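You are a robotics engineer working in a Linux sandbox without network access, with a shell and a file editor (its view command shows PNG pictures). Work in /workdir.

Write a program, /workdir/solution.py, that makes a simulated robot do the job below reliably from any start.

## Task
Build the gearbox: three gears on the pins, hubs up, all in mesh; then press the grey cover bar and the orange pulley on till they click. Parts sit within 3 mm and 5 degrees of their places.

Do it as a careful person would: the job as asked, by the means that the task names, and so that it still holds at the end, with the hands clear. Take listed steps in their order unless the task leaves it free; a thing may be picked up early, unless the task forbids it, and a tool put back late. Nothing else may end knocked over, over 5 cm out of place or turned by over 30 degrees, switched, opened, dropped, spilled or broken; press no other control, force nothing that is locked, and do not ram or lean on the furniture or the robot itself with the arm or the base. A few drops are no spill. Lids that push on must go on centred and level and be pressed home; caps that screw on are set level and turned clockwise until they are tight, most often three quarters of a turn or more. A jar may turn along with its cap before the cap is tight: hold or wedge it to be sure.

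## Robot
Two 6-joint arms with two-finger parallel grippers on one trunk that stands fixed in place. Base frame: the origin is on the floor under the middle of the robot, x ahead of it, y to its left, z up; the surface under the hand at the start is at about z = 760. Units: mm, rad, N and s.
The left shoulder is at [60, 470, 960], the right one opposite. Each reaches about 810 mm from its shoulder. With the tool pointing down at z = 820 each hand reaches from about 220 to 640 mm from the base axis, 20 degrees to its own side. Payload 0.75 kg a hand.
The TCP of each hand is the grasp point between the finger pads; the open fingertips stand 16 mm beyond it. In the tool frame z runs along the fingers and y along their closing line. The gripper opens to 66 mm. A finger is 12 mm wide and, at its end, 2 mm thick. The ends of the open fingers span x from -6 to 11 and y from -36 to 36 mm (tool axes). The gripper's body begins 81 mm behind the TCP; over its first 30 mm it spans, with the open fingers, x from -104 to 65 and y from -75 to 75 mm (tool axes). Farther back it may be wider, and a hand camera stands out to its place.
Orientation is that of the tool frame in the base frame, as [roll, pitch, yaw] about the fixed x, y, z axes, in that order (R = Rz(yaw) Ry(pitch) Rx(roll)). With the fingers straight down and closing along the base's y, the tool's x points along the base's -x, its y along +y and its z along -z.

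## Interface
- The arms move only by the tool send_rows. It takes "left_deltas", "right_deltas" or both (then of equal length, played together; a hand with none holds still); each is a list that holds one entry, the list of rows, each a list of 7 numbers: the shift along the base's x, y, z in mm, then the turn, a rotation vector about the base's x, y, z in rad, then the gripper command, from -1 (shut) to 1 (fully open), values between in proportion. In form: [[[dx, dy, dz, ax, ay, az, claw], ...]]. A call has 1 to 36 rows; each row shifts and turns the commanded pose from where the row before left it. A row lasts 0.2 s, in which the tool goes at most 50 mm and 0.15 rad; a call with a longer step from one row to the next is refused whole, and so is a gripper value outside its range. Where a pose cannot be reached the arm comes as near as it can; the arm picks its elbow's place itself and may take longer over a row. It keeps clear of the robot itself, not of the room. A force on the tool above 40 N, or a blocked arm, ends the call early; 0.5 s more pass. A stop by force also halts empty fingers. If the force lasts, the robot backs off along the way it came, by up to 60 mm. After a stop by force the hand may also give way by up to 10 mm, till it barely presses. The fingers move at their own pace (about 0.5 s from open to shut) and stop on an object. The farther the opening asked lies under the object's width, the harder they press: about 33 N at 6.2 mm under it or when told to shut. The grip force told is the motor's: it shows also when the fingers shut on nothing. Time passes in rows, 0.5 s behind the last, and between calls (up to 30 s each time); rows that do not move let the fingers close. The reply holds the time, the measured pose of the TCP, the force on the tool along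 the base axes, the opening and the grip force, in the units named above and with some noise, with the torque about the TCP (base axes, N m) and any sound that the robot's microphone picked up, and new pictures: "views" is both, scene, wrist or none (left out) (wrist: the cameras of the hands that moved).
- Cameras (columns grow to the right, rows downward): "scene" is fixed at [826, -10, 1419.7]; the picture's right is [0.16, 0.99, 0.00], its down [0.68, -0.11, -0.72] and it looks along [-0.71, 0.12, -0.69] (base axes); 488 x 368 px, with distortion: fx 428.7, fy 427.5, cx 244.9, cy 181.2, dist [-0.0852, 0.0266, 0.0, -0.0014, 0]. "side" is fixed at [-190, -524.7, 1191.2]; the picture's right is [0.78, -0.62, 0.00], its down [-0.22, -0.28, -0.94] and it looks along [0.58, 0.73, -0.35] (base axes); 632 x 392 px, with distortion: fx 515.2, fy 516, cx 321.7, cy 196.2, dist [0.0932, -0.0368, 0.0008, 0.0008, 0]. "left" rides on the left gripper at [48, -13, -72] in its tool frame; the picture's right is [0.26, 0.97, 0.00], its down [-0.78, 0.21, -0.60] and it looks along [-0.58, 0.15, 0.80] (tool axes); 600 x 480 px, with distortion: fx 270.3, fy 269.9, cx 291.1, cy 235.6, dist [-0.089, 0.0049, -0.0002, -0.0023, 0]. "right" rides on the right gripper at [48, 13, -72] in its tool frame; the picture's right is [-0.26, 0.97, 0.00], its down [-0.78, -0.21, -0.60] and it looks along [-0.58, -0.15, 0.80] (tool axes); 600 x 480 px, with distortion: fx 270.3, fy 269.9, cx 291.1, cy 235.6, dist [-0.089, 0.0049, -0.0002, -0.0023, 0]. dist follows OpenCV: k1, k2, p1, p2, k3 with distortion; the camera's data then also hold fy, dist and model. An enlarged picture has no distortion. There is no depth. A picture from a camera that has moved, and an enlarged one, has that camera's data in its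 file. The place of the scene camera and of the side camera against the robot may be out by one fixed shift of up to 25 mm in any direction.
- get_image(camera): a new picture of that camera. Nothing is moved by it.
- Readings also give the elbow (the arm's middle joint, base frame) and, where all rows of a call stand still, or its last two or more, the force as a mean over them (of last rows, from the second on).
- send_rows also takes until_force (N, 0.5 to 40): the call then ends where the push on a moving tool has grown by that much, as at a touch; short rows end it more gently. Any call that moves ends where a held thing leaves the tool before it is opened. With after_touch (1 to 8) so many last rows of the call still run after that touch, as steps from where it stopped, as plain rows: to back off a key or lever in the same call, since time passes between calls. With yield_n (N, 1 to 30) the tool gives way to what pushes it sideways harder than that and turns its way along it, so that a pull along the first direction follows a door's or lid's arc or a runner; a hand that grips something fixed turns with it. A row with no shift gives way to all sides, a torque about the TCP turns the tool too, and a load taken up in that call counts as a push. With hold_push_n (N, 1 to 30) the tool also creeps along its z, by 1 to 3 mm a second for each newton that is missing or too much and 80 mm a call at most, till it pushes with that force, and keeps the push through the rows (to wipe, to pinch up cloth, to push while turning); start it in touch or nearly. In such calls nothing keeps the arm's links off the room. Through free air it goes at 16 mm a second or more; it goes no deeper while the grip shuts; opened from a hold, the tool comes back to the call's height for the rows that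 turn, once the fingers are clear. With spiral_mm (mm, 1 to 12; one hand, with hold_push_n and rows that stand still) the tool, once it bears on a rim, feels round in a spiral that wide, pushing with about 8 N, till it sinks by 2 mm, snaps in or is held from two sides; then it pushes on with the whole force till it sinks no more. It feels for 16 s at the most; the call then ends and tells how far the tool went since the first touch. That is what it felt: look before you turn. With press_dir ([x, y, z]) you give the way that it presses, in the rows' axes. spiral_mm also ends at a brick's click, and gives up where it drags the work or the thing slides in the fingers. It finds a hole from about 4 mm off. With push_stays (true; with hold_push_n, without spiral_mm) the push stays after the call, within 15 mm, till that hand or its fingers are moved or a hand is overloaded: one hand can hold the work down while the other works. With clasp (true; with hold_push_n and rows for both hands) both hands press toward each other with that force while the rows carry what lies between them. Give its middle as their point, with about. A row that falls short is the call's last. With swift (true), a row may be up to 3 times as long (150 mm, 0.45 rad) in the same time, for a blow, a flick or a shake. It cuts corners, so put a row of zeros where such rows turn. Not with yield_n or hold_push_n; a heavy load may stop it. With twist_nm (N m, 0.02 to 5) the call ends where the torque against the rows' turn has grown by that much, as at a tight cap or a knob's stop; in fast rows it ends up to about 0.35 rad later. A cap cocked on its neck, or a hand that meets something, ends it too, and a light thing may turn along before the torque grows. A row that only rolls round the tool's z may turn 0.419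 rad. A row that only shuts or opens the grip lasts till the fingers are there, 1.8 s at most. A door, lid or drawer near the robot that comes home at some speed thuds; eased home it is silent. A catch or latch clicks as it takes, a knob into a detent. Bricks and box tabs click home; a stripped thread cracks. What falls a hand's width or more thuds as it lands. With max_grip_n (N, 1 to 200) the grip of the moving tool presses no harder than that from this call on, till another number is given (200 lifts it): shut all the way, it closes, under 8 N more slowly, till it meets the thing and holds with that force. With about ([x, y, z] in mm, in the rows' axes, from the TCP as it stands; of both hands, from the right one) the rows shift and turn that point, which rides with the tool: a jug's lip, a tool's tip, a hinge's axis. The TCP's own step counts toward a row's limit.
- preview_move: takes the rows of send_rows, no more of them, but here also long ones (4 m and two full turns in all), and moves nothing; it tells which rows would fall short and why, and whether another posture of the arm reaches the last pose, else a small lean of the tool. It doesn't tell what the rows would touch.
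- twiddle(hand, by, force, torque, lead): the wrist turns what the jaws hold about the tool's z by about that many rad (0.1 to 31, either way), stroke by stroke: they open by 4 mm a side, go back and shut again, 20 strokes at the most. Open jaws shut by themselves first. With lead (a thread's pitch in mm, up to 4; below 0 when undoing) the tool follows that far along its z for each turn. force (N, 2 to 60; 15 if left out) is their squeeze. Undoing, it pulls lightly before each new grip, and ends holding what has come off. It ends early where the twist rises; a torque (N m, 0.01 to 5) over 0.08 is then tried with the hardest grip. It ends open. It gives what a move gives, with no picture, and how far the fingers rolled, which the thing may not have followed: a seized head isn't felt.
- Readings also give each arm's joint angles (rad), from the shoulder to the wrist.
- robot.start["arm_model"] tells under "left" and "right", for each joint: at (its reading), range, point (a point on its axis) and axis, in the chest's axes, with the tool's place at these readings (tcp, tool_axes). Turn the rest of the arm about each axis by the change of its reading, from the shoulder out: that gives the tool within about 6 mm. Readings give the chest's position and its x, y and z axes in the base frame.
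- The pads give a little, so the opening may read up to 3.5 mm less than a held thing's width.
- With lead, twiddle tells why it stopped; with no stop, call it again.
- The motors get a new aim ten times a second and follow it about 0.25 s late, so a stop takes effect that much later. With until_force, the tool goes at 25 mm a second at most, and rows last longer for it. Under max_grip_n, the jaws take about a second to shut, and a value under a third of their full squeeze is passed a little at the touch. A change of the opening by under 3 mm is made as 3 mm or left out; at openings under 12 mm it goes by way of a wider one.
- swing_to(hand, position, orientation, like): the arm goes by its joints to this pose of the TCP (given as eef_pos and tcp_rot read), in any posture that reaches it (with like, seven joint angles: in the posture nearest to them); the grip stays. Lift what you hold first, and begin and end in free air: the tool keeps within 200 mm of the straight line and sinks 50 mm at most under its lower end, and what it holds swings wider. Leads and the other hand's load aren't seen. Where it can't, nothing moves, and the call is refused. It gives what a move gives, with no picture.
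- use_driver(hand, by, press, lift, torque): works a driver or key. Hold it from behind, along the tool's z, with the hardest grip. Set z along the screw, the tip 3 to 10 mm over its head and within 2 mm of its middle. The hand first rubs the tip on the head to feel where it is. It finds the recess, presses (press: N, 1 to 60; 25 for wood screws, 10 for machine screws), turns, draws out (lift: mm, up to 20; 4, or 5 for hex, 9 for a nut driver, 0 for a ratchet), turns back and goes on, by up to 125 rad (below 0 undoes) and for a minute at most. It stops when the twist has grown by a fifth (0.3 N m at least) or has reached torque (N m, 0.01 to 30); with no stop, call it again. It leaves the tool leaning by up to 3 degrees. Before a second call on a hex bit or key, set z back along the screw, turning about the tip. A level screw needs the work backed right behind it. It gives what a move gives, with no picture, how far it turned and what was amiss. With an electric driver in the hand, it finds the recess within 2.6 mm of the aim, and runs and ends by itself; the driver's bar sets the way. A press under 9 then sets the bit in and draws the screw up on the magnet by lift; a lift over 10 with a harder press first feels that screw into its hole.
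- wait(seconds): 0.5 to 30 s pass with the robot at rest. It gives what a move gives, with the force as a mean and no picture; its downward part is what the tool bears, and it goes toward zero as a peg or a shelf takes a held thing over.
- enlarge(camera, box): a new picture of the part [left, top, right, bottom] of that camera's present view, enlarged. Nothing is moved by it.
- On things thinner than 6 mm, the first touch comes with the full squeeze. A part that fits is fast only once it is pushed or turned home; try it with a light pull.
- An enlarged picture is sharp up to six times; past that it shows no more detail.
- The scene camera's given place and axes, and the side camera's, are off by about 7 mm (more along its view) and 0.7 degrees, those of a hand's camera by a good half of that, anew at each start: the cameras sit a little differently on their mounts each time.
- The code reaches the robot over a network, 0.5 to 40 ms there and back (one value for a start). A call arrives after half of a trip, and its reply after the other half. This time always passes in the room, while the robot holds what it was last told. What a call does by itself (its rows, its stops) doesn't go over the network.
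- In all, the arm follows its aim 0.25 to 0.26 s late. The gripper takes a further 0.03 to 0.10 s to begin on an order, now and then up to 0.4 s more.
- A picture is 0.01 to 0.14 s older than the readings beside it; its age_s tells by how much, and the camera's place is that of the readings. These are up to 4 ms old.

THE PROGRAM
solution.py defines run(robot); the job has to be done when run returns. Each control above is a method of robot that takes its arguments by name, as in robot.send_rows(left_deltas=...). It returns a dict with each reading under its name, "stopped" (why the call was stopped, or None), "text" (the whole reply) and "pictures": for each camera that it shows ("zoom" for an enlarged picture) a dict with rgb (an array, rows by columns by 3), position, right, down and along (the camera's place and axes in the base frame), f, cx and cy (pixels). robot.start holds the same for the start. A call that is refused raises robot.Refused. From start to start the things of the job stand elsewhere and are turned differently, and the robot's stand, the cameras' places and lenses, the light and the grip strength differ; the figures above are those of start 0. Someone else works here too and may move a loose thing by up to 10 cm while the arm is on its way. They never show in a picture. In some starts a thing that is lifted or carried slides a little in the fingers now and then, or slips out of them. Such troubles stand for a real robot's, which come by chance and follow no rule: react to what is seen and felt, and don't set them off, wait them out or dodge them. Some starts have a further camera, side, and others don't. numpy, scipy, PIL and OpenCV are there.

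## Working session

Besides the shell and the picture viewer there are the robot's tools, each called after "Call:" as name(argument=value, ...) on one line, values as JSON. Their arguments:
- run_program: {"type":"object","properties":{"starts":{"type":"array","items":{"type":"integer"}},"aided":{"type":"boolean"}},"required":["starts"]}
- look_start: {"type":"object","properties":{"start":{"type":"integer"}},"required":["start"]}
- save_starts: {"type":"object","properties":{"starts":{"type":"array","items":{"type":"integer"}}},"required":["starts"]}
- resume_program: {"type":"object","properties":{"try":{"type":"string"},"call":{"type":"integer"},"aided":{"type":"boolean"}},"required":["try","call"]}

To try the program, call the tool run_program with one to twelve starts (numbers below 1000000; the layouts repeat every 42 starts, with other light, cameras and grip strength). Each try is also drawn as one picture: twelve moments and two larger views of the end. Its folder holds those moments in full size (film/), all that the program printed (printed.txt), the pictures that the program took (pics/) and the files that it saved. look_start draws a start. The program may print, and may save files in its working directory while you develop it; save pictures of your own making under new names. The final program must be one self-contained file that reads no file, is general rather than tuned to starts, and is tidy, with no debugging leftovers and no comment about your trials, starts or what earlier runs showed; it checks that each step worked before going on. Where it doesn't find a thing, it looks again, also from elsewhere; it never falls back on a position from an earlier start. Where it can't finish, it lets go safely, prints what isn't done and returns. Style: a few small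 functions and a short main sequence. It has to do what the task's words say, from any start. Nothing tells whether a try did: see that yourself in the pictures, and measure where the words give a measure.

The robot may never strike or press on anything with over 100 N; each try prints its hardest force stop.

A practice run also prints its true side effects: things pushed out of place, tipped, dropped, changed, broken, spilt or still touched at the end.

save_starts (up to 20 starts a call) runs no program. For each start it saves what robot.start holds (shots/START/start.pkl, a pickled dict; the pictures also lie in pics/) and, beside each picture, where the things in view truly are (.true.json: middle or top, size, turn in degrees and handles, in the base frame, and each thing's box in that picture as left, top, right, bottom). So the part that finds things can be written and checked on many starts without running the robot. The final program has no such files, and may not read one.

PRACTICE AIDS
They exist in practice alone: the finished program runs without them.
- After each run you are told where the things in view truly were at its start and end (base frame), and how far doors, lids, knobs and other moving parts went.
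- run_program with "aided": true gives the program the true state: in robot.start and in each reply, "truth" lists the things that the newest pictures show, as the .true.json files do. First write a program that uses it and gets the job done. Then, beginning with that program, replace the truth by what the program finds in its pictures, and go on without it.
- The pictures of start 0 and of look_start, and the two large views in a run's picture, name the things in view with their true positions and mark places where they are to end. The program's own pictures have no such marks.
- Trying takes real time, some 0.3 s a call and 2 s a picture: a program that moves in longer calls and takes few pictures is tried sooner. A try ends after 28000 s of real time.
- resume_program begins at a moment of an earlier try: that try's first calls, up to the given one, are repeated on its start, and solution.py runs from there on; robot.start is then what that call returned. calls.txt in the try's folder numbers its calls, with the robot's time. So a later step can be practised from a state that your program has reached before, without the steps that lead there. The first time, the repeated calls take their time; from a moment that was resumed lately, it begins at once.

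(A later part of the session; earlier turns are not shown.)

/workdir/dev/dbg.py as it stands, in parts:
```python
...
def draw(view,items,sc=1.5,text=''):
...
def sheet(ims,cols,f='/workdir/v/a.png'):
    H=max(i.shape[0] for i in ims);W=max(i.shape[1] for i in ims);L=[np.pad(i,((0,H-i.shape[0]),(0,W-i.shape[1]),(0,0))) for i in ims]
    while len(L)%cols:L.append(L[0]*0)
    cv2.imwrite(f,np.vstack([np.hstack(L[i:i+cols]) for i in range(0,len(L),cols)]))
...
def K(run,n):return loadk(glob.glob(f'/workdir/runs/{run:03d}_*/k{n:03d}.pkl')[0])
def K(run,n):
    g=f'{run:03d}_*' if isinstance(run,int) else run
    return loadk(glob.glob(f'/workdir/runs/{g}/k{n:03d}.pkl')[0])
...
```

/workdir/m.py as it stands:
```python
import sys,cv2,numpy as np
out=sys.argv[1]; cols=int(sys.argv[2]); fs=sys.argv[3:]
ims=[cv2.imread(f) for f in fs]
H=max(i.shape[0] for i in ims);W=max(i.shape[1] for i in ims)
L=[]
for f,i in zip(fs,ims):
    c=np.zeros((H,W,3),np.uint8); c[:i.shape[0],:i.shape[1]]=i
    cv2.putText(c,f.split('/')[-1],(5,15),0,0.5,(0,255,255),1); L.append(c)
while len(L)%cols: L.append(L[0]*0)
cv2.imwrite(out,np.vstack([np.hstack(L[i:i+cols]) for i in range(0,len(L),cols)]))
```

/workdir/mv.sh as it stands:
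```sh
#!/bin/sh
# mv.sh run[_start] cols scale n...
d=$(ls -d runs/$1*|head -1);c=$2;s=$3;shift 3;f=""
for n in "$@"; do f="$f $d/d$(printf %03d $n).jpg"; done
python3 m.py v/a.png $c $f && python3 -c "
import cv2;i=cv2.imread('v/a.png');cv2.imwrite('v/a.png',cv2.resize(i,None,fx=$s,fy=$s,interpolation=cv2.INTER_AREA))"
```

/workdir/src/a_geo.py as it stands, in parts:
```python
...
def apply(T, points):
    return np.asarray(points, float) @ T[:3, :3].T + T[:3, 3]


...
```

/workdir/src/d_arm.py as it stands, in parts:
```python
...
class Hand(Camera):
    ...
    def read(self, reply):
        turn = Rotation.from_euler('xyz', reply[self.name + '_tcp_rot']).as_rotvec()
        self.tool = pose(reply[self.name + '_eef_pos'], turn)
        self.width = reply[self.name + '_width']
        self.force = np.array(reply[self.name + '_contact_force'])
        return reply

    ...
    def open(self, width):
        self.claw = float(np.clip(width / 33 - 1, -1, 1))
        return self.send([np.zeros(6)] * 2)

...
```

View /workdir/runs/024_start1/film.png

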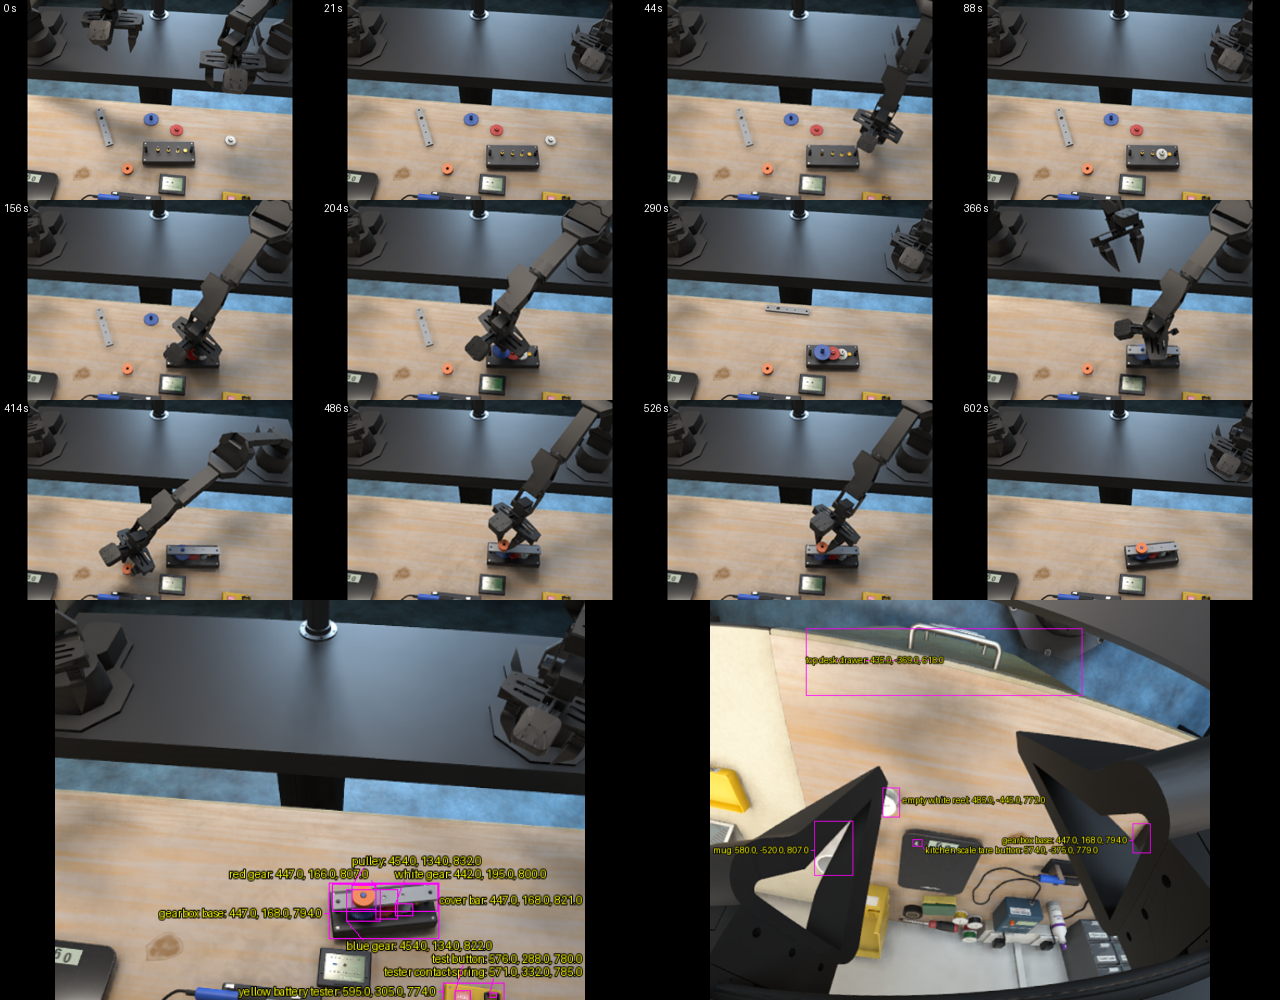

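```bash
cd /workdir && for s in 2 3 4; do echo == $s; grep -v "pick " runs/024_start$s/log.txt | cut -c1-170; done
```

```text
== 2
c3 #-1 fingers 370 0.88 [-1.7 -0.9 23.3] q 
c6 #-1 fingers 370 0.91 [-1.  -0.8 19.2] q 
c25 #7 plan white gear right 0.3 0.0 q 0.73 0.75 0.70 0.85 0.93 0.89 0.91 0.95
c45 #15 watch rel [-0.8 -4.2 56.2] [-0.6  0.4] yaw 101.8 F [-0.5 -1.7  1.8] true [-1.1 -5.  56. ] 1 q 0.66 0.81 0.57 0.73
c48 #17 watch rel [ 1.9 -1.  47. ] [-0.2 -0. ] yaw 101.9 F [1.2 1.2 2.9] true [ 1.6 -1.8 47. ] 0 q 0.57 0.75
c51 #19 watch rel [ 0.5  0.1 40. ] [-0.  -0.1] yaw 101.7 F [0.5 1.6 2.2] true [ 0.4 -0.2 39. ] 0 q 0.55 0.72
c54 #21 watch rel [-0.2 -0.1 26.9] [ 0.1 -0.1] yaw 101.9 F [1.2 1.3 2.7] true [-0.4 -0.8 26. ] 0 q 0.55 0.75
c57 #23 watch rel [-0.6  0.  12.7] [-0.2  0.3] yaw 102.0 F [-0.5 -1.1  3. ] true [-0.4 -0.8 12. ] 0 q 0.60 0.70
c60 #25 watch rel [-0.4 -0.1  0.7] [ 0.2 -0.1] yaw 101.8 F [0.2 2.2 3.4] true [-0.4 -0.8  0. ] 0 q 0.63 0.71
c60 #25 rest [0.2 2.2 3.4] q 
c67 #27 placed white gear [ 0.37 -0.45  0.7 ] [-0.19 -0.12  2.01] q 0.80 0.89
c74 #32 plan red gear left 0.2 0.0 q 0.70 0.92 0.89 0.92 0.95
c96 #41 watch rel [ 5.7  3.9 45.9] [0.5 0.1] yaw 71.9 F [-2.9  5.3  0.6] true [ 6.9  4.8 45. ] 1 q 0.93 0.71 0.91 0.74
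c99 #43 watch rel [ 2.4  1.6 40.5] [ 0.3 -0. ] yaw 72.1 F [ 0.8 -1.   1.9] true [ 3.3  1.3 40. ] 1 q 0.91 0.71
c102 #45 watch rel [ 0.7  0.2 32.7] [ 0.1 -0.1] yaw 72.7 F [ 2.  -1.1  2. ] true [ 1.3  0.2 32. ] 0 q 0.89 0.71
c105 #47 watch rel [-0.1  0.  20.2] [-0.4 -0.6] yaw 72.4 F [ 1.7 -1.7  2.4] true [ 0.5  0.7 20. ] 0 q 0.90 0.67
c108 #49 watch rel [-0.6 -0.3  5.5] [-0.5 -0.2] yaw 72.5 F [ 1.4 -2.   2.8] true [-0.1 -0.1  4. ] 0 q 0.73 0.69
c111 #51 watch rel [-0.2  2.6 -2.8] [-0.3 -0.7] yaw 72.8 F [-0.5  0.6  3.8] true [-0.1 -0.1  0. ] 0 q 0.73 0.71
c111 #51 rest [-0.5  0.6  3.8] q 
c118 #53 placed red gear [-0.6  -0.38  0.87] [-0.13  0.17 -0.65] q 0.71 0.78
c126 #58 plan blue gear left 0.4 0.5 q 0.21 0.77 0.89 0.91 0.95
c150 #68 watch rel [ 0.9  4.4 34.5] [1.2 1. ] yaw 48.2 F [-3.1  5.9  1. ] true [ 2.6  5.3 34.5] 2 q 0.87 0.82 0.87 0.60
c153 #70 watch rel [ 1.3 -0.2 28.4] [0.7 0.8] yaw 48.4 F [ 1.2 -0.4  1.9] true [ 2.3 -0.5 28.5] 1 q 0.87 0.61
c156 #72 watch rel [-0.4  1.3 27.7] [-0. -0.] yaw 48.8 F [ 0.8 -1.3  2.4] true [-0.1  1.1 27.5] 0 q 0.86 0.63
c159 #74 watch rel [-0.1  0.3 12.3] [-0.5 -0.1] yaw 49.0 F [-0.1  1.6  2.3] true [ 0.7  0.6 12.5] 0 q 0.81 0.72
c162 #76 watch rel [-0.1  0.2  1.7] [-0.6 -0.2] yaw 49.1 F [ 0.8 -1.8  2.7] true [0.7 0.6 1.5] 0 q 0.71 0.73
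c162 #76 rest [ 0.8 -1.8  2.7] q 
c169 #78 placed blue gear [-0.41 -0.23  0.42] [-0.22  0.2  -2.98] q 0.81 0.81
c176 #82 plan cover bar right 0.0 0.2 q 0.25 0.81 0.92 0.95
c202 #93 watch rel [-2.1  2.1 39.8] [-2.6 -2.1] yaw -0.1 F [-6.7 -7.4  0.7] true [-1.2  1.6 39.5] 3 q 0.91 0.83 0.64 0.92 0.87 0.69
c205 #96 watch rel [ 0.8  1.4 32.1] [-2.1 -1.8] yaw -0.3 F [1.9 2.  1.6] true [ 0.8  0.6 31.5] 3 q 0.93 0.89 0.66
c208 #99 watch rel [ 0.7 -0.3 31. ] [ 0.3 -0.1] yaw -0.1 F [-0.1  1.   2.3] true [ 1.2 -1.6 30.5] 0 q 0.95 0.91 0.64
c211 #102 watch rel [-0.6  0.2  6.1] [ 0.1 -0.1] yaw -0.1 F [0.1 2.  1.9] true [0.  0.  5.5] 0 q 0.88 0.89 0.81
c214 #105 watch rel [-0.6  0.2  1.6] [ 0.2 -0.1] yaw 0.1 F [1.  1.  3.6] true [0.  0.  1.5] 0 q 0.86 0.84 0.81
c215 #105 press 22 [-4.4 -5.3 23.2] q 
c216 #105 press 30 [-8.  -9.8 31.4] q 
c217 #105 heard heard: snap q 
c217 #105 press 30 [ -8.6 -12.4  30.7] q 
c219 #105 rest [-2.6 -2.9  5.4] q 
c226 #107 placed cover bar [-0.08  0.02  0.32] [-0.4   0.19 -0.05] q 0.91 0.88
c231 #109 plan pulley right 0.1 0.0 q 0.94 0.96
c251 #117 watch rel [-4.4 -4.2 33.5] [-0.9  1.1] yaw 90.6 F [-5.5 -6.8  0.9] true [-4.6 -4.4 33. ] 1 q 0.82 0.87 0.94 0.92
c254 #119 watch rel [ 1.9 -0.2 26.2] [-0.3  0.6] yaw 90.3 F [-0.1  1.   2.7] true [ 1.9  0.3 26. ] 0 q 0.94 0.86
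c257 #121 watch rel [-0.2 -0.4 20.4] [-0.2  0.3] yaw 90.4 F [0.4 1.5 2.7] true [-0.3 -0.  20. ] 0 q 0.93 0.89
c260 #123 watch rel [-0.7 -0.3  8.6] [ 0. -0.] yaw 90.5 F [0.6 1.5 2.5] true [-0.3 -0.   9. ] 0 q 0.93 0.89
c263 #125 watch rel [-0.  -0.3  1.4] [ 0.  -0.1] yaw 90.5 F [0.3 1.7 5.8] true [-0.3 -0.   1. ] 0 q 0.89 0.90
c264 #125 heard heard: snap q 
c264 #125 press 22 [-5.1 -5.5 23.6] q 
c266 #125 rest [-3.2 -4.   1.6] q 
c273 #127 trouble: the pulley is not where it was q 0.89 0.00
== 3
c3 #-1 fingers 370 0.92 [ 3.4 -1.5 16.3] q 
c6 #-1 fingers 370 0.91 [ 4.5  1.3 17.3] q 
c25 #7 plan white gear right 0.3 0.0 q 0.77 0.68 0.78 0.92 0.92 0.86 0.98 0.97
c45 #15 watch rel [11.  12.7 53.7] [ 0.9 -0.5] yaw 131.3 F [-1.4 -1.7  2.1] true [12.5 10.9 53. ] 0 q 0.66 0.72 0.70 0.70
c48 #17 watch rel [ 4.1 -1.7 48.5] [0.2 0.1] yaw 131.4 F [0.5 0.6 2.9] true [ 4.3 -2.5 48. ] 0 q 0.70 0.75
c51 #19 watch rel [-0.6 -1.3 40.4] [ 1.3 -0.6] yaw 131.6 F [1.1 1.3 2.1] true [-0.7 -2.  40. ] 1 q 0.65 0.77
c54 #21 watch rel [-0.4  0.5 27. ] [ 1.1 -0.1] yaw 131.0 F [0.  0.8 2.8] true [-0.9  0.2 26. ] 1 q 0.68 0.72
c57 #23 watch rel [-0.2  0.1 12.5] [ 1.3 -0.2] yaw 131.2 F [-0.2  0.6  1.7] true [-0.4 -0.6 12. ] 2 q 0.69 0.67
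c60 #25 watch rel [-0.  -0.   0.6] [ 1.2 -0.2] yaw 131.2 F [0.1 1.8 4.4] true [-0.4 -0.6  0. ] 2 q 0.71 0.73
c60 #25 rest [0.1 1.8 4.4] q 
c67 #27 placed white gear [ 0.81 -0.43  0.94] [ 0.11 -0.04 -2.51] q 0.77 0.84
c76 #33 plan red gear right 0.2 0.0 q 0.18 0.80 0.92 0.85 0.98 0.96
c98 #42 trouble: the base is not where it was q 0.86 0.74 0.87 0.00
c110 #49 watch rel [10.3 10.1 47. ] [-0.2  0.6] yaw 110.4 F [-3.2 -4.1  0.8] true [12.4  8.4 46. ] 1 q 0.78 0.85 0.98 0.96 0.78 0.89 0.78
c113 #51 watch rel [ 2.6 -0.4 39.1] [0.6 0. ] yaw 110.7 F [0.  0.5 2.4] true [ 2.  -1.5 39. ] 1 q 0.83 0.79
c116 #53 watch rel [-0.3 -2.2 32.2] [ 0.5 -0.3] yaw 110.8 F [1.  1.7 2.8] true [-0.5 -3.  32. ] 1 q 0.87 0.79
c119 #55 watch rel [-0.3  1.2 33. ] [ 0.6 -0. ] yaw 110.4 F [0.4 1.1 2.4] true [-0.4  0.6 33. ] 1 q 0.87 0.83
c122 #57 watch rel [ 0.5  0.3 23.3] [ 0.8 -0.3] yaw 110.8 F [-1.  -0.6  6. ] true [ 0.1 -0.3 23. ] 1 q 0.88 0.83
c123 #57 said the right tool went since the first touch: [-6.6, -7.4, -0.2] q 
c125 #59 watch rel [ 0.1 -0.2 -0.4] [ 1.3 -0.8] yaw 110.9 F [10.1 12.7  7.9] true [ 0.1 -0.3  0. ] 1 q 0.79 0.70
c125 #59 rest [10.1 12.7  7.9] q 
c132 #61 placed red gear [ 0.1  -0.44  0.38] [ 0.1  -0.01 -3.25] q 0.78 0.77
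c140 #66 plan blue gear left 0.2 0.0 q 0.20 0.77 0.85 0.98 0.96
c160 #74 watch rel [ 1.3  3.  41.3] [-0.1  0.5] yaw 89.0 F [ 1.  -0.4  1.9] true [ 2.1  3.5 40.5] 1 q 0.83 0.85 0.77 0.71
c163 #76 watch rel [ 0.8  1.6 31.3] [0.3 0.5] yaw 89.2 F [ 1.4 -1.7  2.8] true [ 1.   1.8 30.5] 1 q 0.83 0.73
c166 #78 watch rel [-0.4  0.1 25.8] [0.5 0.1] yaw 89.2 F [ 1.6 -1.5  1.8] true [-0.1  0.1 25.5] 1 q 0.83 0.76
c169 #80 watch rel [-0.5  0.3 11.7] [0.3 0.2] yaw 89.7 F [0.5 1.  2.1] true [-0.1  0.1 11.5] 1 q 0.83 0.72
c172 #82 watch rel [0.1 0.2 0.5] [0.3 0.2] yaw 89.8 F [0.4 0.3 4. ] true [-0.1  0.1  0.5] 1 q 0.76 0.74
c172 #82 rest [0.4 0.3 4. ] q 
c179 #84 placed blue gear [-0.35 -0.3   0.52] [-0.09 -0.06 -1.55] q 0.76 0.79
c185 #87 plan cover bar left 0.1 -0.7 q 0.76 0.98 0.96
c192 #89 trouble: the cover bar is not where it was q 0.91 0.00
c200 #93 plan cover bar left 0.1 -0.7 q 0.77 0.10 0.98 0.96
c226 #104 watch rel [-3.1  2.  42. ] [0.4 0.9] yaw -0.2 F [-5.9  8.2 -0.1] true [-2.8  3.  41.5] 1 q 0.86 0.75 0.73 0.86 0.90 0.69
c229 #107 watch rel [ 3.8  4.2 34.9] [0.6 0.1] yaw -0.0 F [ 2.1 -0.7  2.8] true [ 4.1  4.5 34.5] 1 q 0.81 0.92 0.74
c232 #110 watch rel [-0.3 -0.3 29.4] [-0.1 -0.2] yaw 0.1 F [ 1.2 -1.5  2.6] true [ 0.   0.  28.5] 0 q 0.82 0.91 0.70
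c235 #113 watch rel [-0.6 -0.8  5.8] [-0.4  0.1] yaw -0.1 F [ 2.  -1.5  2.5] true [-0.8  0.5  4.5] 0 q 0.79 0.85 0.80
c238 #116 watch rel [-0.6 -1.1  1.9] [-0.4  0.1] yaw -0.1 F [-0.1 -0.5  4.5] true [0.  0.  0.5] 0 q 0.85 0.81 0.88
c239 #116 press 22 [-4.9  5.9 22.9] q 
c240 #116 heard heard: snap q 
c240 #116 press 30 [-6.9 10.2 31.8] q 
c242 #116 rest [-4.6  6.5  3.3] q 
c249 #118 placed cover bar [-0.42  0.08  0.86] [0.77 0.45 0.06] q 0.79 0.82
c254 #120 plan pulley left 0.2 -0.5 q 0.95 0.96
c274 #128 watch rel [-1.   2.5 38. ] [0.6 0.1] yaw 122.2 F [-2.3  6.9 -0.1] true [-0.7  2.9 38. ] 1 q 0.90 0.72 0.92 0.71
c277 #130 watch rel [ 2.2  1.2 30.4] [ 0.2 -0.3] yaw 122.3 F [ 1.3 -1.5  3.1] true [ 1.8  1.3 30. ] 1 q 0.88 0.73
c280 #132 watch rel [-0.6 -0.8 20.9] [0.9 0.3] yaw 122.5 F [ 1.6 -1.4  2.8] true [-0.6 -0.7 21. ] 1 q 0.90 0.72
c283 #134 watch rel [-0.1  0.6  8.5] [0.3 0.1] yaw 122.4 F [ 1.4 -1.   3.2] true [-0.1  0.1  8. ] 0 q 0.91 0.74
c286 #136 watch rel [0.7 0.5 1.4] [ 0.2 -0. ] yaw 122.4 F [ 1.8 -1.2  5.8] true [1.3 0.4 1. ] 0 q 0.90 0.77
c287 #136 heard heard: snap q 
c287 #136 press 22 [-5.   9.4 22.2] q 
c289 #136 rest [-3.   5.5  2.3] q 
c296 #138 placed pulley [-0.29 -0.13  0.33] [-0.24  0.1  -0.  ] q 0.79 0.95
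== 4
c3 #-1 fingers 370 0.91 [ 9.  -0.1 15.5] q 
c6 #-1 fingers 370 0.88 [ 6.2 -2.8 18.7] q 
c27 #8 plan white gear right 0.1 0.0 q 0.82 0.14 0.78 0.86 0.86 0.89 0.96 0.92
c49 #17 watch rel [ 2.3 -5.  54.4] [-0.1  0.9] yaw 123.0 F [-1.  -1.4  0.7] true [ 2.7 -5.4 54. ] 1 q 0.89 0.71 0.78 0.71
c52 #19 watch rel [-1.7  1.8 42.1] [ 0.2 -0.2] yaw 123.3 F [-1.3 -0.6  1.6] true [-2.   1.1 41. ] 0 q 0.75 0.69
c55 #21 watch rel [-0.2 -0.1 40.5] [ 0.8 -0.7] yaw 123.2 F [-0.2  2.3  2.7] true [-0.8 -0.6 40. ] 1 q 0.77 0.69
c58 #23 watch rel [ 0.  -0.  27.5] [ 1.2 -0.1] yaw 123.0 F [0.7 1.5 2.8] true [-0.8 -0.6 27. ] 1 q 0.79 0.73
c61 #25 watch rel [-0.   0.2 12.9] [ 1.3 -0. ] yaw 123.0 F [1.  1.7 3.4] true [-0.8 -0.6 12. ] 2 q 0.86 0.76
c64 #27 watch rel [0.1 0.1 0.5] [1.  0.3] yaw 123.2 F [-0.2  1.6  6.5] true [0. 0. 0.] 1 q 0.87 0.70
c64 #27 rest [-0.2  1.6  6.5] q 
c71 #29 placed white gear [ 0.49 -0.59  0.86] [-0.24 -0.12 -3.17] q 0.80 0.92
c78 #34 plan red gear left 0.3 0.0 q 0.80 0.87 0.89 0.96 0.92
c98 #42 watch rel [ 9.4  1.6 48.7] [0.2 0.3] yaw 73.8 F [-1.9  2.2  1.5] true [10.   0.6 48. ] 1 q 0.85 0.74 0.84 0.76
c101 #44 watch rel [ 2.8  0.6 39.6] [-0.3  0.8] yaw 73.7 F [ 1.3 -0.8  2.1] true [ 2.7  0.6 39. ] 1 q 0.87 0.73
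c104 #46 watch rel [-0.1 -0.5 32.7] [0.3 0.9] yaw 74.3 F [ 1.3 -0.7  2.3] true [-0.9  0.5 32. ] 1 q 0.88 0.53
c107 #48 watch rel [ 1.2 -3.3 24.9] [-0.   0.2] yaw 75.2 F [ 2.4 -2.3  2.3] true [-0. -0. 21.] 2 q 0.87 0.57
c110 #50 watch rel [ 1.1 -3.5  9.6] [-0.5  0. ] yaw 75.2 F [ 1.7 -2.6  2.8] true [-0. -0.  6.] 2 q 0.71 0.59
c113 #52 watch rel [ 0.6 -3.   2.9] [-0.6 -0.4] yaw 74.9 F [0.7 0.4 7.6] true [ 0.8 -0.6  0. ] 2 q 0.68 0.57
c114 #52 said the left tool went since the first touch: [-4.5, 10.0, -0.5] q 
c116 #54 watch rel [-0.8 -4.2  5.1] [-0.4 -0.4] yaw 75.7 F [  7.4 -13.6   8.9] true [-0. -0.  0.] 1 q 0.61 0.62
c117 #54 said the left tool went since the first touch: [-1.9, 5.2, 0.0] q 
c119 #56 watch rel [-0.2 -7.5 10. ] [1.7 1.6] yaw 75.9 F [-14.9  12.1  13.9] true [0.5 0.8 0. ] 2 q 0.64 0.59
c120 #56 said the left tool went since the first touch: [-3.9, 9.9, -0.3] q 
c122 #58 watch rel [-0.6 -3.9  5. ] [-0.8 -0.8] yaw 74.2 F [ 10.  -13.6   6.9] true [-0. -0.  0.] 2 q 0.59 0.56
c123 #58 said the left tool went since the first touch: [-2.8, 4.8, -0.1] q 
c125 #60 watch rel [-0.1 -0.2  0.3] [0.2 1.1] yaw 71.6 F [-11.2   6.3  11.2] true [0.5 0.8 0. ] 1 q 0.65 0.71
c125 #60 rest [-11.2   6.3  11.2] q 
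c132 #62 placed red gear [-0.54 -0.52  0.56] [ 0.08 -0.15  2.43] q 0.75 0.77
c140 #67 plan blue gear right 0.0 0.0 q 0.41 0.87 0.89 0.95 0.93
c160 #75 watch rel [ 2.6 -4.4 43.7] [-0.1  0.2] yaw 109.7 F [1.4 1.4 2.3] true [ 2.8 -4.4 43.5] 0 q 0.88 0.68 0.89 0.89
c163 #77 watch rel [ 0.2 -0.2 31.5] [-0.1  0.1] yaw 109.4 F [0.5 0.8 2.2] true [ 0.1 -0.2 31.5] 0 q 0.88 0.85
c166 #79 watch rel [-0.3 -0.1 26.5] [0.3 0.1] yaw 109.9 F [0.9 0.7 1.9] true [-0.8 -0.8 26.5] 1 q 0.86 0.83
c169 #81 watch rel [ 0.5  0.3 13.4] [ 0.1 -0. ] yaw 110.2 F [0.  1.5 1.9] true [ 0.1 -0.2 12.5] 1 q 0.89 0.85
c172 #83 watch rel [0.  0.2 0.4] [ 0.1 -0.1] yaw 110.2 F [0.5 1.1 4.1] true [-1.3  0.1  0.5] 1 q 0.86 0.88
c172 #83 rest [0.5 1.1 4.1] q 
c179 #85 placed blue gear [ 0.06 -0.22  0.6 ] [-0.17 -0.12 -0.44] q 0.85 0.89
c185 #88 plan cover bar right 0.3 0.7 q 0.86 0.95 0.93
c209 #98 watch rel [-3.2 -4.1 39. ] [-1. -0.] yaw -0.1 F [-5.8 -7.6 -0.1] true [-3.1 -4.4 38.5] 1 q 0.93 0.75 0.68 0.91 0.87 0.70
c212 #101 watch rel [ 3.2 -0.9 35.5] [ 0.  -0.1] yaw 0.1 F [0.4 0.6 2. ] true [ 2.8 -0.6 34.5] 0 q 0.89 0.86 0.71
c215 #104 watch rel [-0.4  0.9 28.8] [0. 0.] yaw 0.2 F [-0.3  1.4  2.5] true [-0.5  0.8 28.5] 0 q 0.93 0.89 0.68
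c218 #107 watch rel [-0.2  0.2  6.1] [-0.5  0. ] yaw 0.0 F [-0.8  1.1  2.9] true [-0.8 -0.5  5.5] 1 q 0.87 0.84 0.71
c221 #110 watch rel [0.  0.5 1.6] [-0.1 -0.1] yaw -0.0 F [-2.2 -1.3  4.6] true [0.  0.  1.5] 0 q 0.86 0.84 0.76
c222 #110 press 22 [ -5.8 -10.1  22.9] q 
c223 #110 press 30 [-11.4 -17.5  32.3] q 
c224 #110 heard heard: snap q 
c224 #110 press 30 [-10.3 -17.5  30.8] q 
c227 #110 rest [-2.2 -1.4  0.7] q 
c234 #112 placed cover bar [ 0.63 -0.08  0.48] [ 0.22 -0.28  0.  ] q 0.93 0.87
c239 #114 plan pulley left 0.3 -0.5 q 0.90 0.93
c259 #122 watch rel [-5.6 -2.2 32.7] [ 1.2 -0.6] yaw 107.8 F [-5.5  7.6 -0.6] true [-5.9 -1.8 32. ] 1 q 0.95 0.87 0.91 0.80
c262 #124 watch rel [ 1.8  0.8 25.2] [-0.3 -0.9] yaw 108.1 F [ 2.4 -2.2  3. ] true [ 1.5  0.4 25. ] 1 q 0.95 0.85
c265 #126 watch rel [-0.3  0.5 22.6] [-0.3 -0.7] yaw 108.0 F [ 1.5 -1.   2.6] true [ 0.2  0.2 22. ] 1 q 0.95 0.84
c268 #128 watch rel [ 0.  -0.   8.2] [-0.8 -0.7] yaw 108.2 F [ 0.5 -1.3  2.3] true [0.2 0.2 8. ] 1 q 0.89 0.83
c271 #130 watch rel [ 0.5 -0.1  1.7] [-0.9 -0.7] yaw 108.3 F [ 0.7 -0.7  6.3] true [ 1.  -0.4  1. ] 1 q 0.92 0.79
c272 #130 press 22 [-5.2  9.5 23.8] q 
c273 #130 heard heard: snap q 
c273 #130 press 30 [-8.7 16.4 30.8] q 
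c275 #130 rest [-0.8  1.4  5.4] q 
c282 #132 placed pulley [-0.36  0.    0.31] [-0.25  0.06 -0.  ] q 0.79 0.93
```

```bash
cd /workdir && ./mv.sh 024_start1 3 0.7 139 140 152 153 180 181
```

```text
(no output)
```

View /workdir/v/a.png

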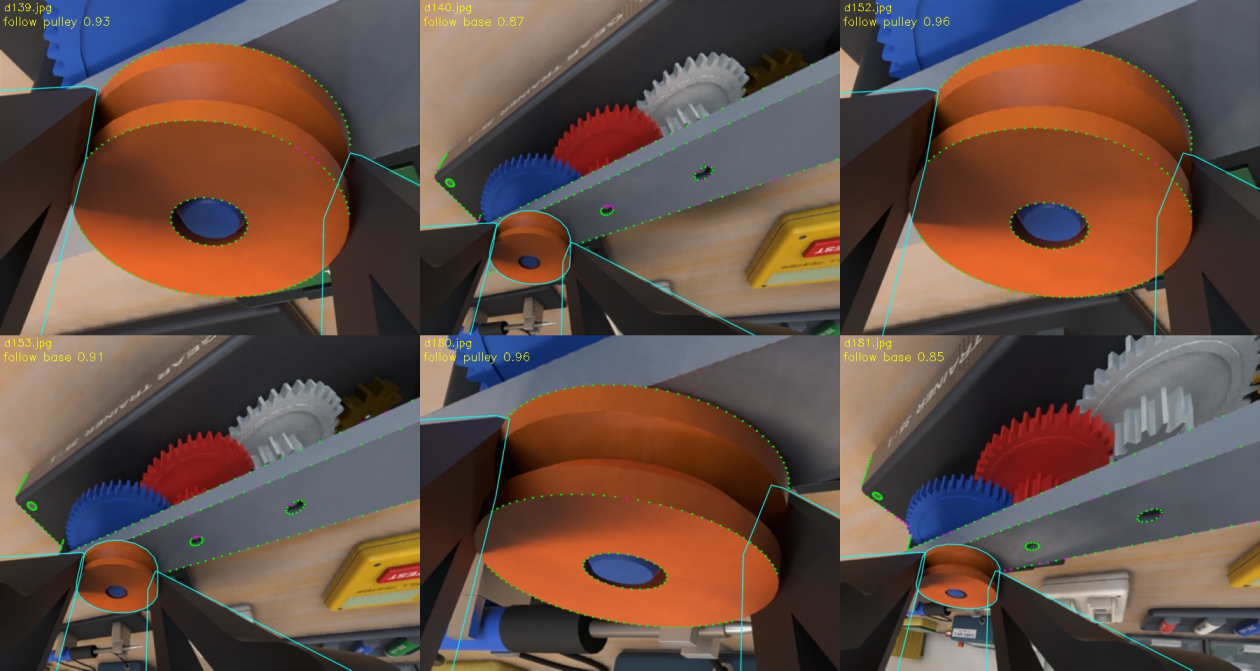

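```bash
cd /workdir && cp solution.py dev/sol_024.py && sed -n 290,300p runs/024_start1/calls.txt | cut -c1-200 && cat > dev/exp_head.py <<'EOF'
import numpy as np
np.set_printoptions(suppress=True,precision=1,linewidth=200)
def rep(o,h,tag):
    t={x['name']:x for x in o.get('truth',[])}
    s=' '.join(f"{n[:6]}{t[n]['centre']} t{t[n]['tilt']}" for n in('pulley','gearbox base','cover bar') if n in t)
    print(tag,np.array(o[h+'_eef_pos']),np.degrees(o[h+'_tcp_rot']),'F',o[h+'_contact_force'],'M',o[h+'_torque'],o.get('heard',''),o['stopped'],s)
def rows(robot,h,r,**k):
    return robot.send_rows(**{h+'_deltas':[r]},views='wrist',**k)
EOF
cat dev/exp_head.py - > solution.py <<'EOF'
def run(robot):
    h='left';Z=[[0,0,0,0,0,0,-1]]
    rep(rows(robot,h,Z*2),h,'0')
    for f in (10,16,22,26,30):
        try:o=rows(robot,h,Z*12,hold_push_n=f,press_dir=[0,0,-1],yield_n=3)
        except robot.Refused as e:print(e);return
        rep(o,h,f)
        if 'heard' in o:break
EOF
```

```text
290 441.9 s send_rows
291 441.9 s enlarge
292 441.9 s enlarge
293 443.3 s send_rows
294 443.3 s enlarge
295 443.4 s enlarge
296 446.4 s send_rows
297 449.3 s send_rows
298 452.2 s send_rows
299 454.1 s send_rows
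300 455.0 s send_rows
```

Call:
resume_program(try="024_start1", call=295, aided=true)

```text
start 1: the program ran to its end; ended at 456 s after 5 calls; force stops 0; side effects: gear cover is still touched; gear pulley is still touched; picture: runs/025_start1/film.png
truly, at the start (base frame, mm): gearbox base middle [448.0, 96.0, 794.0], turned -85.0 degrees; white gear middle [377.0, 301.0, 768.0], turned -45.0 degrees; red gear middle [353.0, 117.0, 768.0], turned 3.0 degrees; blue gear middle [317.0, 23.0, 776.0], turned 9.0 degrees; cover bar middle [362.0, -139.0, 764.0], turned -153.0 degrees; pulley middle [510.0, -28.0, 766.0], turned -113.0 degrees; test button middle [576.0, 288.0, 780.0], slid to -0.0 (shut 0.0, open 2.0); tester contact spring middle [571.0, 332.0, 785.0], slid to -0.0 (shut 0.0, open 2.0); green practice board middle [545.0, 115.0, 774.0], turned -90.0 degrees; steel board holder middle [545.0, 115.0, 767.0], turned -90.0 degrees; yellow battery tester middle [595.0, 305.0, 774.0], turned -94.0 degrees; white battery charger middle [670.0, 165.0, 777.0], turned -88.0 degrees; yellow bell button middle [602.0, 473.0, 779.0], slid to -0.0 (shut 0.0, open 2.0); soldering iron middle [611.0, -6.0, 799.0], turned -90.0 degrees; soldering iron rest middle [610.0, 10.0, 783.0], turned -90.0 degrees; servo dial middle [603.0, 519.0, 790.0], turned to 0.0 degrees (shut 0.0, open 180.0)
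truly, at the end (base frame, mm): gearbox base middle [453.0, 171.0, 794.0], turned -86.0 degrees; white gear middle [451.0, 199.0, 800.0], turned -51.0 degrees; red gear middle [453.0, 170.0, 807.0], turned 22.0 degrees; blue gear middle [456.0, 137.0, 823.0], turned 23.0 degrees; cover bar middle [453.0, 171.0, 821.0], turned -86.0 degrees; pulley middle [457.0, 136.0, 832.0], turned -111.0 degrees; green practice board middle [545.0, 115.0, 774.0], turned -90.0 degrees; steel board holder middle [545.0, 115.0, 767.0], turned -90.0 degrees; test button middle [576.0, 288.0, 780.0], slid to -0.0 (shut 0.0, open 2.0); soldering iron rest middle [610.0, 10.0, 783.0], turned -90.0 degrees; white battery charger middle [670.0, 165.0, 777.0], turned -88.0 degrees; yellow battery tester middle [595.0, 305.0, 774.0], turned -94.0 degrees; tester contact spring middle [571.0, 332.0, 785.0], slid to -0.0 (shut 0.0, open 2.0); soldering iron middle [611.0, -6.0, 799.0], turned -90.0 degrees; empty white reel middle [485.0, -445.0, 772.0], turned -70.0 degrees; red AA cell middle [770.0, 255.0, 771.0], turned -87.0 degrees
truly, parts that move: test button slides from 0 (shut) to 2 (open) mm: -0 at the start, -0 to -0 on the way, -0 at the end; tester contact spring slides from 0 (shut) to 2 (open) mm: -0 at the start, -0 to -0 on the way, -0 at the end; yellow bell button slides from 0 (shut) to 2 (open) mm: -0 at the start, -0 to -0 on the way, -0 at the end; servo dial turns from 0 (shut) to 180 (open) degrees: 0 at the start, 0 to 0 on the way, 0 at the end; motor switch slides from 0 (shut) to 12 (open) mm: 0 at the start, 0 to 0 on the way, 0 at the end; top desk drawer slides from 0 (shut) to 360 (open) mm: 0 at the start, 0 to 0 on the way, 0 at the end; spray head slides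 from 0 (shut) to 5 (open) mm: -0 at the start, -0 to -0 on the way, -0 at the end; yellow propeller turns from 0 (shut) to 360 (open) degrees: -0 at the start, -0 to -0 on the way, -0 at the end
0 [452.9 143.1 848.9] [-176.1   25.1  143.5] F [1.2, 0.5, 5.8] M [0.1, 0.08, 0.01]  None pulley[455.0, 137.0, 833.0] t1 gearbo[453.0, 172.0, 794.0] t0 cover [453.0, 172.0, 821.0] t0
10 [453.9 142.7 848.4] [-176.1   25.6  143.5] F [-2.3, 3.2, 10.4] M [0.07, 0.03, -0.01]  None pulley[456.0, 137.0, 833.0] t1 gearbo[453.0, 172.0, 794.0] t0 cover [453.0, 172.0, 821.0] t0
16 [455.2 142.2 848.1] [-176.1   26.   143.5] F [-4.4, 4.9, 18.0] M [0.23, 0.21, 0.02]  None pulley[457.0, 137.0, 833.0] t3 gearbo[453.0, 172.0, 794.0] t0 cover [453.0, 172.0, 821.0] t0
22 [456.1 141.9 846.6] [-176.    27.1  143.5] F [-5.8, 5.7, 23.6] M [0.29, 0.19, -0.02]  None pulley[457.0, 137.0, 833.0] t4 gearbo[453.0, 172.0, 794.0] t0 cover [453.0, 172.0, 821.0] t0
26 [456.1 141.6 846. ] [-177.    27.8  142.5] F [-5.8, 6.2, 25.7] M [0.5, 0.02, 0.06] snap None pulley[457.0, 136.0, 832.0] t4 gearbo[453.0, 171.0, 794.0] t0 cover [453.0, 171.0, 821.0] t0
```

```bash
cd /workdir && cat dev/exp_head.py - > solution.py <<'EOF'
def run(robot):
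    h='left'
    def R(c,dz=0,n=1,dx=0,dy=0):return [[dx,dy,dz,0,0,0,c]]*n
    o=42/33-1;c=20/33-1
    rep(rows(robot,h,R(-1,0,2)),h,'0')
    rep(rows(robot,h,R(o,0,2)),h,'open')
    rep(rows(robot,h,R(o,8,5)+R(c,0,3)),h,'up')
    rep(rows(robot,h,R(c,-2,14)),h,'down')
    for f in (5,8,11,14,17,20,23,26,30):
        o=rows(robot,h,R(c,0,12),hold_push_n=f,press_dir=[0,0,-1],yield_n=3)
        rep(o,h,f)
        if 'heard' in o:break
EOF
```

```text
(no output)
```

Call:
resume_program(try="024_start1", call=295, aided=true)

```text
start 1: the program ran to its end; ended at 469 s after 10 calls; force stops 0; side effects: gear pulley is still touched; picture: runs/026_start1/film.png
truly, at the start (base frame, mm): gearbox base middle [448.0, 96.0, 794.0], turned -85.0 degrees; white gear middle [377.0, 301.0, 768.0], turned -45.0 degrees; red gear middle [353.0, 117.0, 768.0], turned 3.0 degrees; blue gear middle [317.0, 23.0, 776.0], turned 9.0 degrees; cover bar middle [362.0, -139.0, 764.0], turned -153.0 degrees; pulley middle [510.0, -28.0, 766.0], turned -113.0 degrees; test button middle [576.0, 288.0, 780.0], slid to -0.0 (shut 0.0, open 2.0); tester contact spring middle [571.0, 332.0, 785.0], slid to -0.0 (shut 0.0, open 2.0); green practice board middle [545.0, 115.0, 774.0], turned -90.0 degrees; steel board holder middle [545.0, 115.0, 767.0], turned -90.0 degrees; yellow battery tester middle [595.0, 305.0, 774.0], turned -94.0 degrees; white battery charger middle [670.0, 165.0, 777.0], turned -88.0 degrees; yellow bell button middle [602.0, 473.0, 779.0], slid to -0.0 (shut 0.0, open 2.0); soldering iron middle [611.0, -6.0, 799.0], turned -90.0 degrees; soldering iron rest middle [610.0, 10.0, 783.0], turned -90.0 degrees; servo dial middle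 [603.0, 519.0, 790.0], turned to 0.0 degrees (shut 0.0, open 180.0)
truly, at the end (base frame, mm): gearbox base middle [453.0, 172.0, 794.0], turned -86.0 degrees; white gear middle [451.0, 200.0, 800.0], turned -51.0 degrees; red gear middle [453.0, 171.0, 807.0], turned 22.0 degrees; blue gear middle [456.0, 137.0, 823.0], turned 23.0 degrees; cover bar middle [453.0, 172.0, 821.0], turned -86.0 degrees; pulley middle [457.0, 137.0, 832.0], turned -110.0 degrees; green practice board middle [545.0, 115.0, 774.0], turned -90.0 degrees; steel board holder middle [545.0, 115.0, 767.0], turned -90.0 degrees; test button middle [576.0, 288.0, 780.0], slid to -0.0 (shut 0.0, open 2.0); soldering iron rest middle [610.0, 10.0, 783.0], turned -90.0 degrees; white battery charger middle [670.0, 165.0, 777.0], turned -88.0 degrees; yellow battery tester middle [595.0, 305.0, 774.0], turned -94.0 degrees; tester contact spring middle [571.0, 332.0, 785.0], slid to -0.0 (shut 0.0, open 2.0); soldering iron middle [611.0, -6.0, 799.0], turned -90.0 degrees; empty white reel middle [485.0, -445.0, 772.0], turned -70.0 degrees; red AA cell middle [770.0, 255.0, 771.0], turned -87.0 degrees
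truly, parts that move: test button slides from 0 (shut) to 2 (open) mm: -0 at the start, -0 to -0 on the way, -0 at the end; tester contact spring slides from 0 (shut) to 2 (open) mm: -0 at the start, -0 to -0 on the way, -0 at the end; yellow bell button slides from 0 (shut) to 2 (open) mm: -0 at the start, -0 to -0 on the way, -0 at the end; servo dial turns from 0 (shut) to 180 (open) degrees: 0 at the start, 0 to 0 on the way, 0 at the end
0 [453.  143.4 848.8] [-176.1   25.1  143.5] F [0.9, -0.6, 5.3] M [0.12, 0.13, 0.04]  None pulley[455.0, 137.0, 833.0] t1 gearbo[453.0, 172.0, 794.0] t0 cover [453.0, 172.0, 821.0] t0
open [452.5 143.7 847.4] [-176.2   25.1  143.6] F [0.6, -0.3, 2.1] M [0.06, 0.1, -0.06]  None pulley[455.0, 137.0, 833.0] t0 gearbo[453.0, 172.0, 794.0] t0 cover [453.0, 172.0, 821.0] t0
up [446.4 146.5 872.1] [-176.1   23.1  143.3] F [-0.4, 0.8, -4.2] M [-0.03, -0.06, 0.03]  None pulley[455.0, 137.0, 833.0] t0 gearbo[453.0, 172.0, 794.0] t0 cover [453.0, 172.0, 821.0] t0
down [452.3 142.6 860.9] [-176.1   25.   143.7] F [0.6, -0.1, 4.3] M [0.11, 0.09, 0.07]  None pulley[456.0, 137.0, 833.0] t1 gearbo[453.0, 172.0, 794.0] t0 cover [453.0, 172.0, 821.0] t0
5 [452.7 142.5 860.6] [-176.1   25.1  143.6] F [-0.7, 1.2, 7.4] M [0.13, 0.05, 0.01]  None pulley[456.0, 137.0, 833.0] t1 gearbo[453.0, 172.0, 794.0] t0 cover [453.0, 172.0, 821.0] t0
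8 [453.6 141.9 860.6] [-176.1   25.5  143.5] F [-1.6, 2.3, 11.4] M [0.19, 0.14, -0.04]  None pulley[456.0, 137.0, 833.0] t1 gearbo[453.0, 172.0, 794.0] t0 cover [453.0, 172.0, 821.0] t0
11 [454.2 141.4 860.4] [-176.1   25.7  143.6] F [-3.9, 4.2, 12.2] M [0.15, 0.1, 0.06]  None pulley[456.0, 137.0, 833.0] t2 gearbo[453.0, 172.0, 794.0] t0 cover [453.0, 172.0, 821.0] t0
14 [454.7 141.1 860.3] [-176.1   25.9  143.6] F [-2.7, 3.8, 14.2] M [0.22, 0.2, 0.03]  None pulley[457.0, 137.0, 833.0] t2 gearbo[453.0, 172.0, 794.0] t0 cover [453.0, 172.0, 821.0] t0
17 [455.5 141.  860.4] [-176.1   26.2  143.6] F [-7.3, 5.8, 17.7] M [0.3, 0.23, 0.02]  None pulley[457.0, 137.0, 833.0] t3 gearbo[453.0, 172.0, 794.0] t0 cover [453.0, 172.0, 821.0] t0
20 [455.4 141.2 859.4] [-176.3   26.4  143.4] F [-3.7, 4.1, 22.1] M [0.23, 0.25, -0.07] snap None pulley[457.0, 137.0, 832.0] t3 gearbo[453.0, 172.0, 794.0] t0 cover [453.0, 172.0, 821.0] t0
```

```bash
cd /workdir && cp dev/sol_024.py solution.py && cat dev/dbg.py && ./mv.sh 024_start4 3 0.8 44 46 48 52 56 60
```

```text
import json,pickle,glob,time,sys
exec(open('/workdir/src/a_geo.py').read());exec(open('/workdir/src/b_shapes.py').read());exec(open('/workdir/src/c_vision.py').read())
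np.set_printoptions(suppress=True,linewidth=200,precision=2)
BASE=Base();NAMES={'gearbox base':BASE,'white gear':WHITE,'red gear':RED,'blue gear':BLUE,'cover bar':BAR,'pulley':PULLEY}
def loadpic(f):
    c=json.load(open(f.replace('.png','.json')));c['rgb']=cv2.imread(f)[:,:,::-1];return c
def truth(s):
    T={}
    for f in glob.glob(f'/workdir/shots/{s}/pics/*.true.json'):
        for t in json.load(open(f))['things']:
            if t['name'] in NAMES:T[NAMES[t['name']]]=flat(*t['centre'][:2],760,np.radians(t['yaw']))
    return T
def draw(view,items,sc=1.5,text=''):
    im=cv2.resize(view.image[:,:,::-1].clip(0,255).astype(np.uint8),None,fx=sc,fy=sc,interpolation=cv2.INTER_CUBIC)
    def P(p):return tuple(int(x) for x in ((np.clip(p,-3000,3000)+.5)*sc-.5)*16)
    for T,sol in view.blockers:
        for s in sol:cv2.polylines(im,[cv2.convexHull(np.array([P(p) for p in view.pixels(apply(T,s.corners))]))],True,(255,255,0),1,cv2.LINE_AA,4)
    for sh,T in items:
        eye=apply(inv(T),view.eye);E=sh.edges(eye);E=E[view.shows(apply(T,E[:,:3]))]
        if len(E)==0:continue
        pl,w=match(view,T,E,.3);W=apply(T,E[:,:3]);ok=(np.abs((pl*(W-view.eye)).sum(1))<.12+.7*view.grain(T[:3,3]))&(w>.3)
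        for p,o in zip(view.pixels(W),ok):cv2.circle(im,P(p),14,(0,255,0) if o else (255,0,255),-1,cv2.LINE_AA,4)
    cv2.putText(im,text,(4,16),0,.55,(0,255,255),1)
    return im
def sheet(ims,cols,f='/workdir/v/a.png'):
    H=max(i.shape[0] for i in ims);W=max(i.shape[1] for i in ims);L=[np.pad(i,((0,H-i.shape[0]),(0,W-i.shape[1]),(0,0))) for i in ims]
    while len(L)%cols:L.append(L[0]*0)
    cv2.imwrite(f,np.vstack([np.hstack(L[i:i+cols]) for i in range(0,len(L),cols)]))
def loadk(f):
    k=pickle.load(open(f,'rb'));v=View.__new__(View);rgb=cv2.imdecode(k['jpg'],1)
    v.f,v.c,v.pose=k['f'],k['c'],k['pose'];v.image=cv2.GaussianBlur(rgb.astype(np.float32),(0,0),.7);v.size=np.array(rgb.shape[1::-1])
    v.blockers=[(B,[Solid(c) for c in S]) for B,S in k['blockers']]
    sh=Base(PARTS[:k['parts']]) if k['name']=='base' else {p.name:p for p in PARTS}[k['name']]
    return v,sh,k
def K(run,n):return loadk(glob.glob(f'/workdir/runs/{run:03d}_*/k{n:03d}.pkl')[0])
def K(run,n):
    g=f'{run:03d}_*' if isinstance(run,int) else run
    return loadk(glob.glob(f'/workdir/runs/{g}/k{n:03d}.pkl')[0])
def sigma(v,sh,T,pt):
    E=sh.edges(apply(inv(T),v.eye));E=E[v.shows(apply(T,E[:,:3]))];pl,w=match(v,T,E,.3);P=apply(T,E[:,:3]);c=apply(T,pt)
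    w=w/(1+((pl*(P-v.eye)).sum(1)/.15)**2)
    J=np.c_[np.cross(P-c,pl),pl];C=inv(J.T@(J*w[:,None])+1e-9*np.eye(6))*.5**2;s=np.sqrt(np.diag(C));return len(E),np.degrees(s[:3]),s[3:]
```

View /workdir/v/a.png

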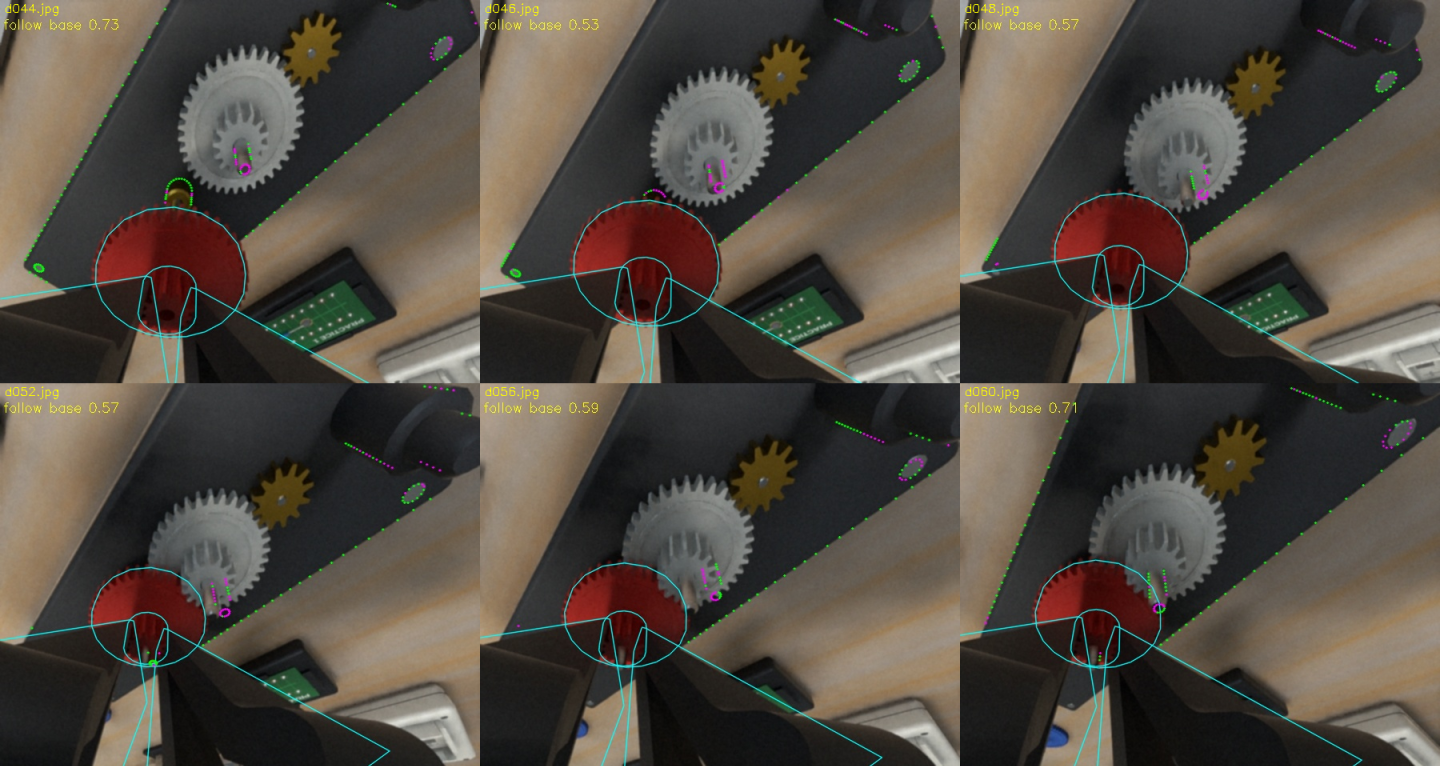

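```bash
cd /workdir && cat dev/reg2.py; cat > /tmp/t.py <<'EOF'
exec(open('/workdir/dev/dbg.py').read())
ims=[]
for run,n in (('024_start4',52),('024_start4',46),('024_start2',68),('024_start2',51)):
    v,sh,k=K(run,n);ims.append(draw(v,[(sh,k['T'])],1.15));print(apply(inv(k['T']),v.eye))
sheet(ims,2)
EOF
python3 /tmp/t.py
```

```text
exec(open('/workdir/dev/dbg.py').read())
for R,n in(('023_start3',16),('023_start1',16),('023_start1',87),('023_start4',41),('023_start4',58),('023_start4',83),('023_start1',46),('023_start1',54)):
    v,sh,k=K(R,n);t=time.time();T,q=hunt(v,sh,upright(k['T0']),14,2.7);print(R,n,k['kind'],f"{k['q']:.2f} -> {q:.2f}",(T-k['T0'])[:3,3].round(1),(T-k['T'])[:3,3].round(1),(T[:2,2]*57.3).round(1),f'{time.time()-t:.1f}s')
[-48.21 -40.83 120.24]
[-49.22 -37.35 151.47]
[-37.12 -39.38 158.14]
[-56.34 -39.03 126.97]
```

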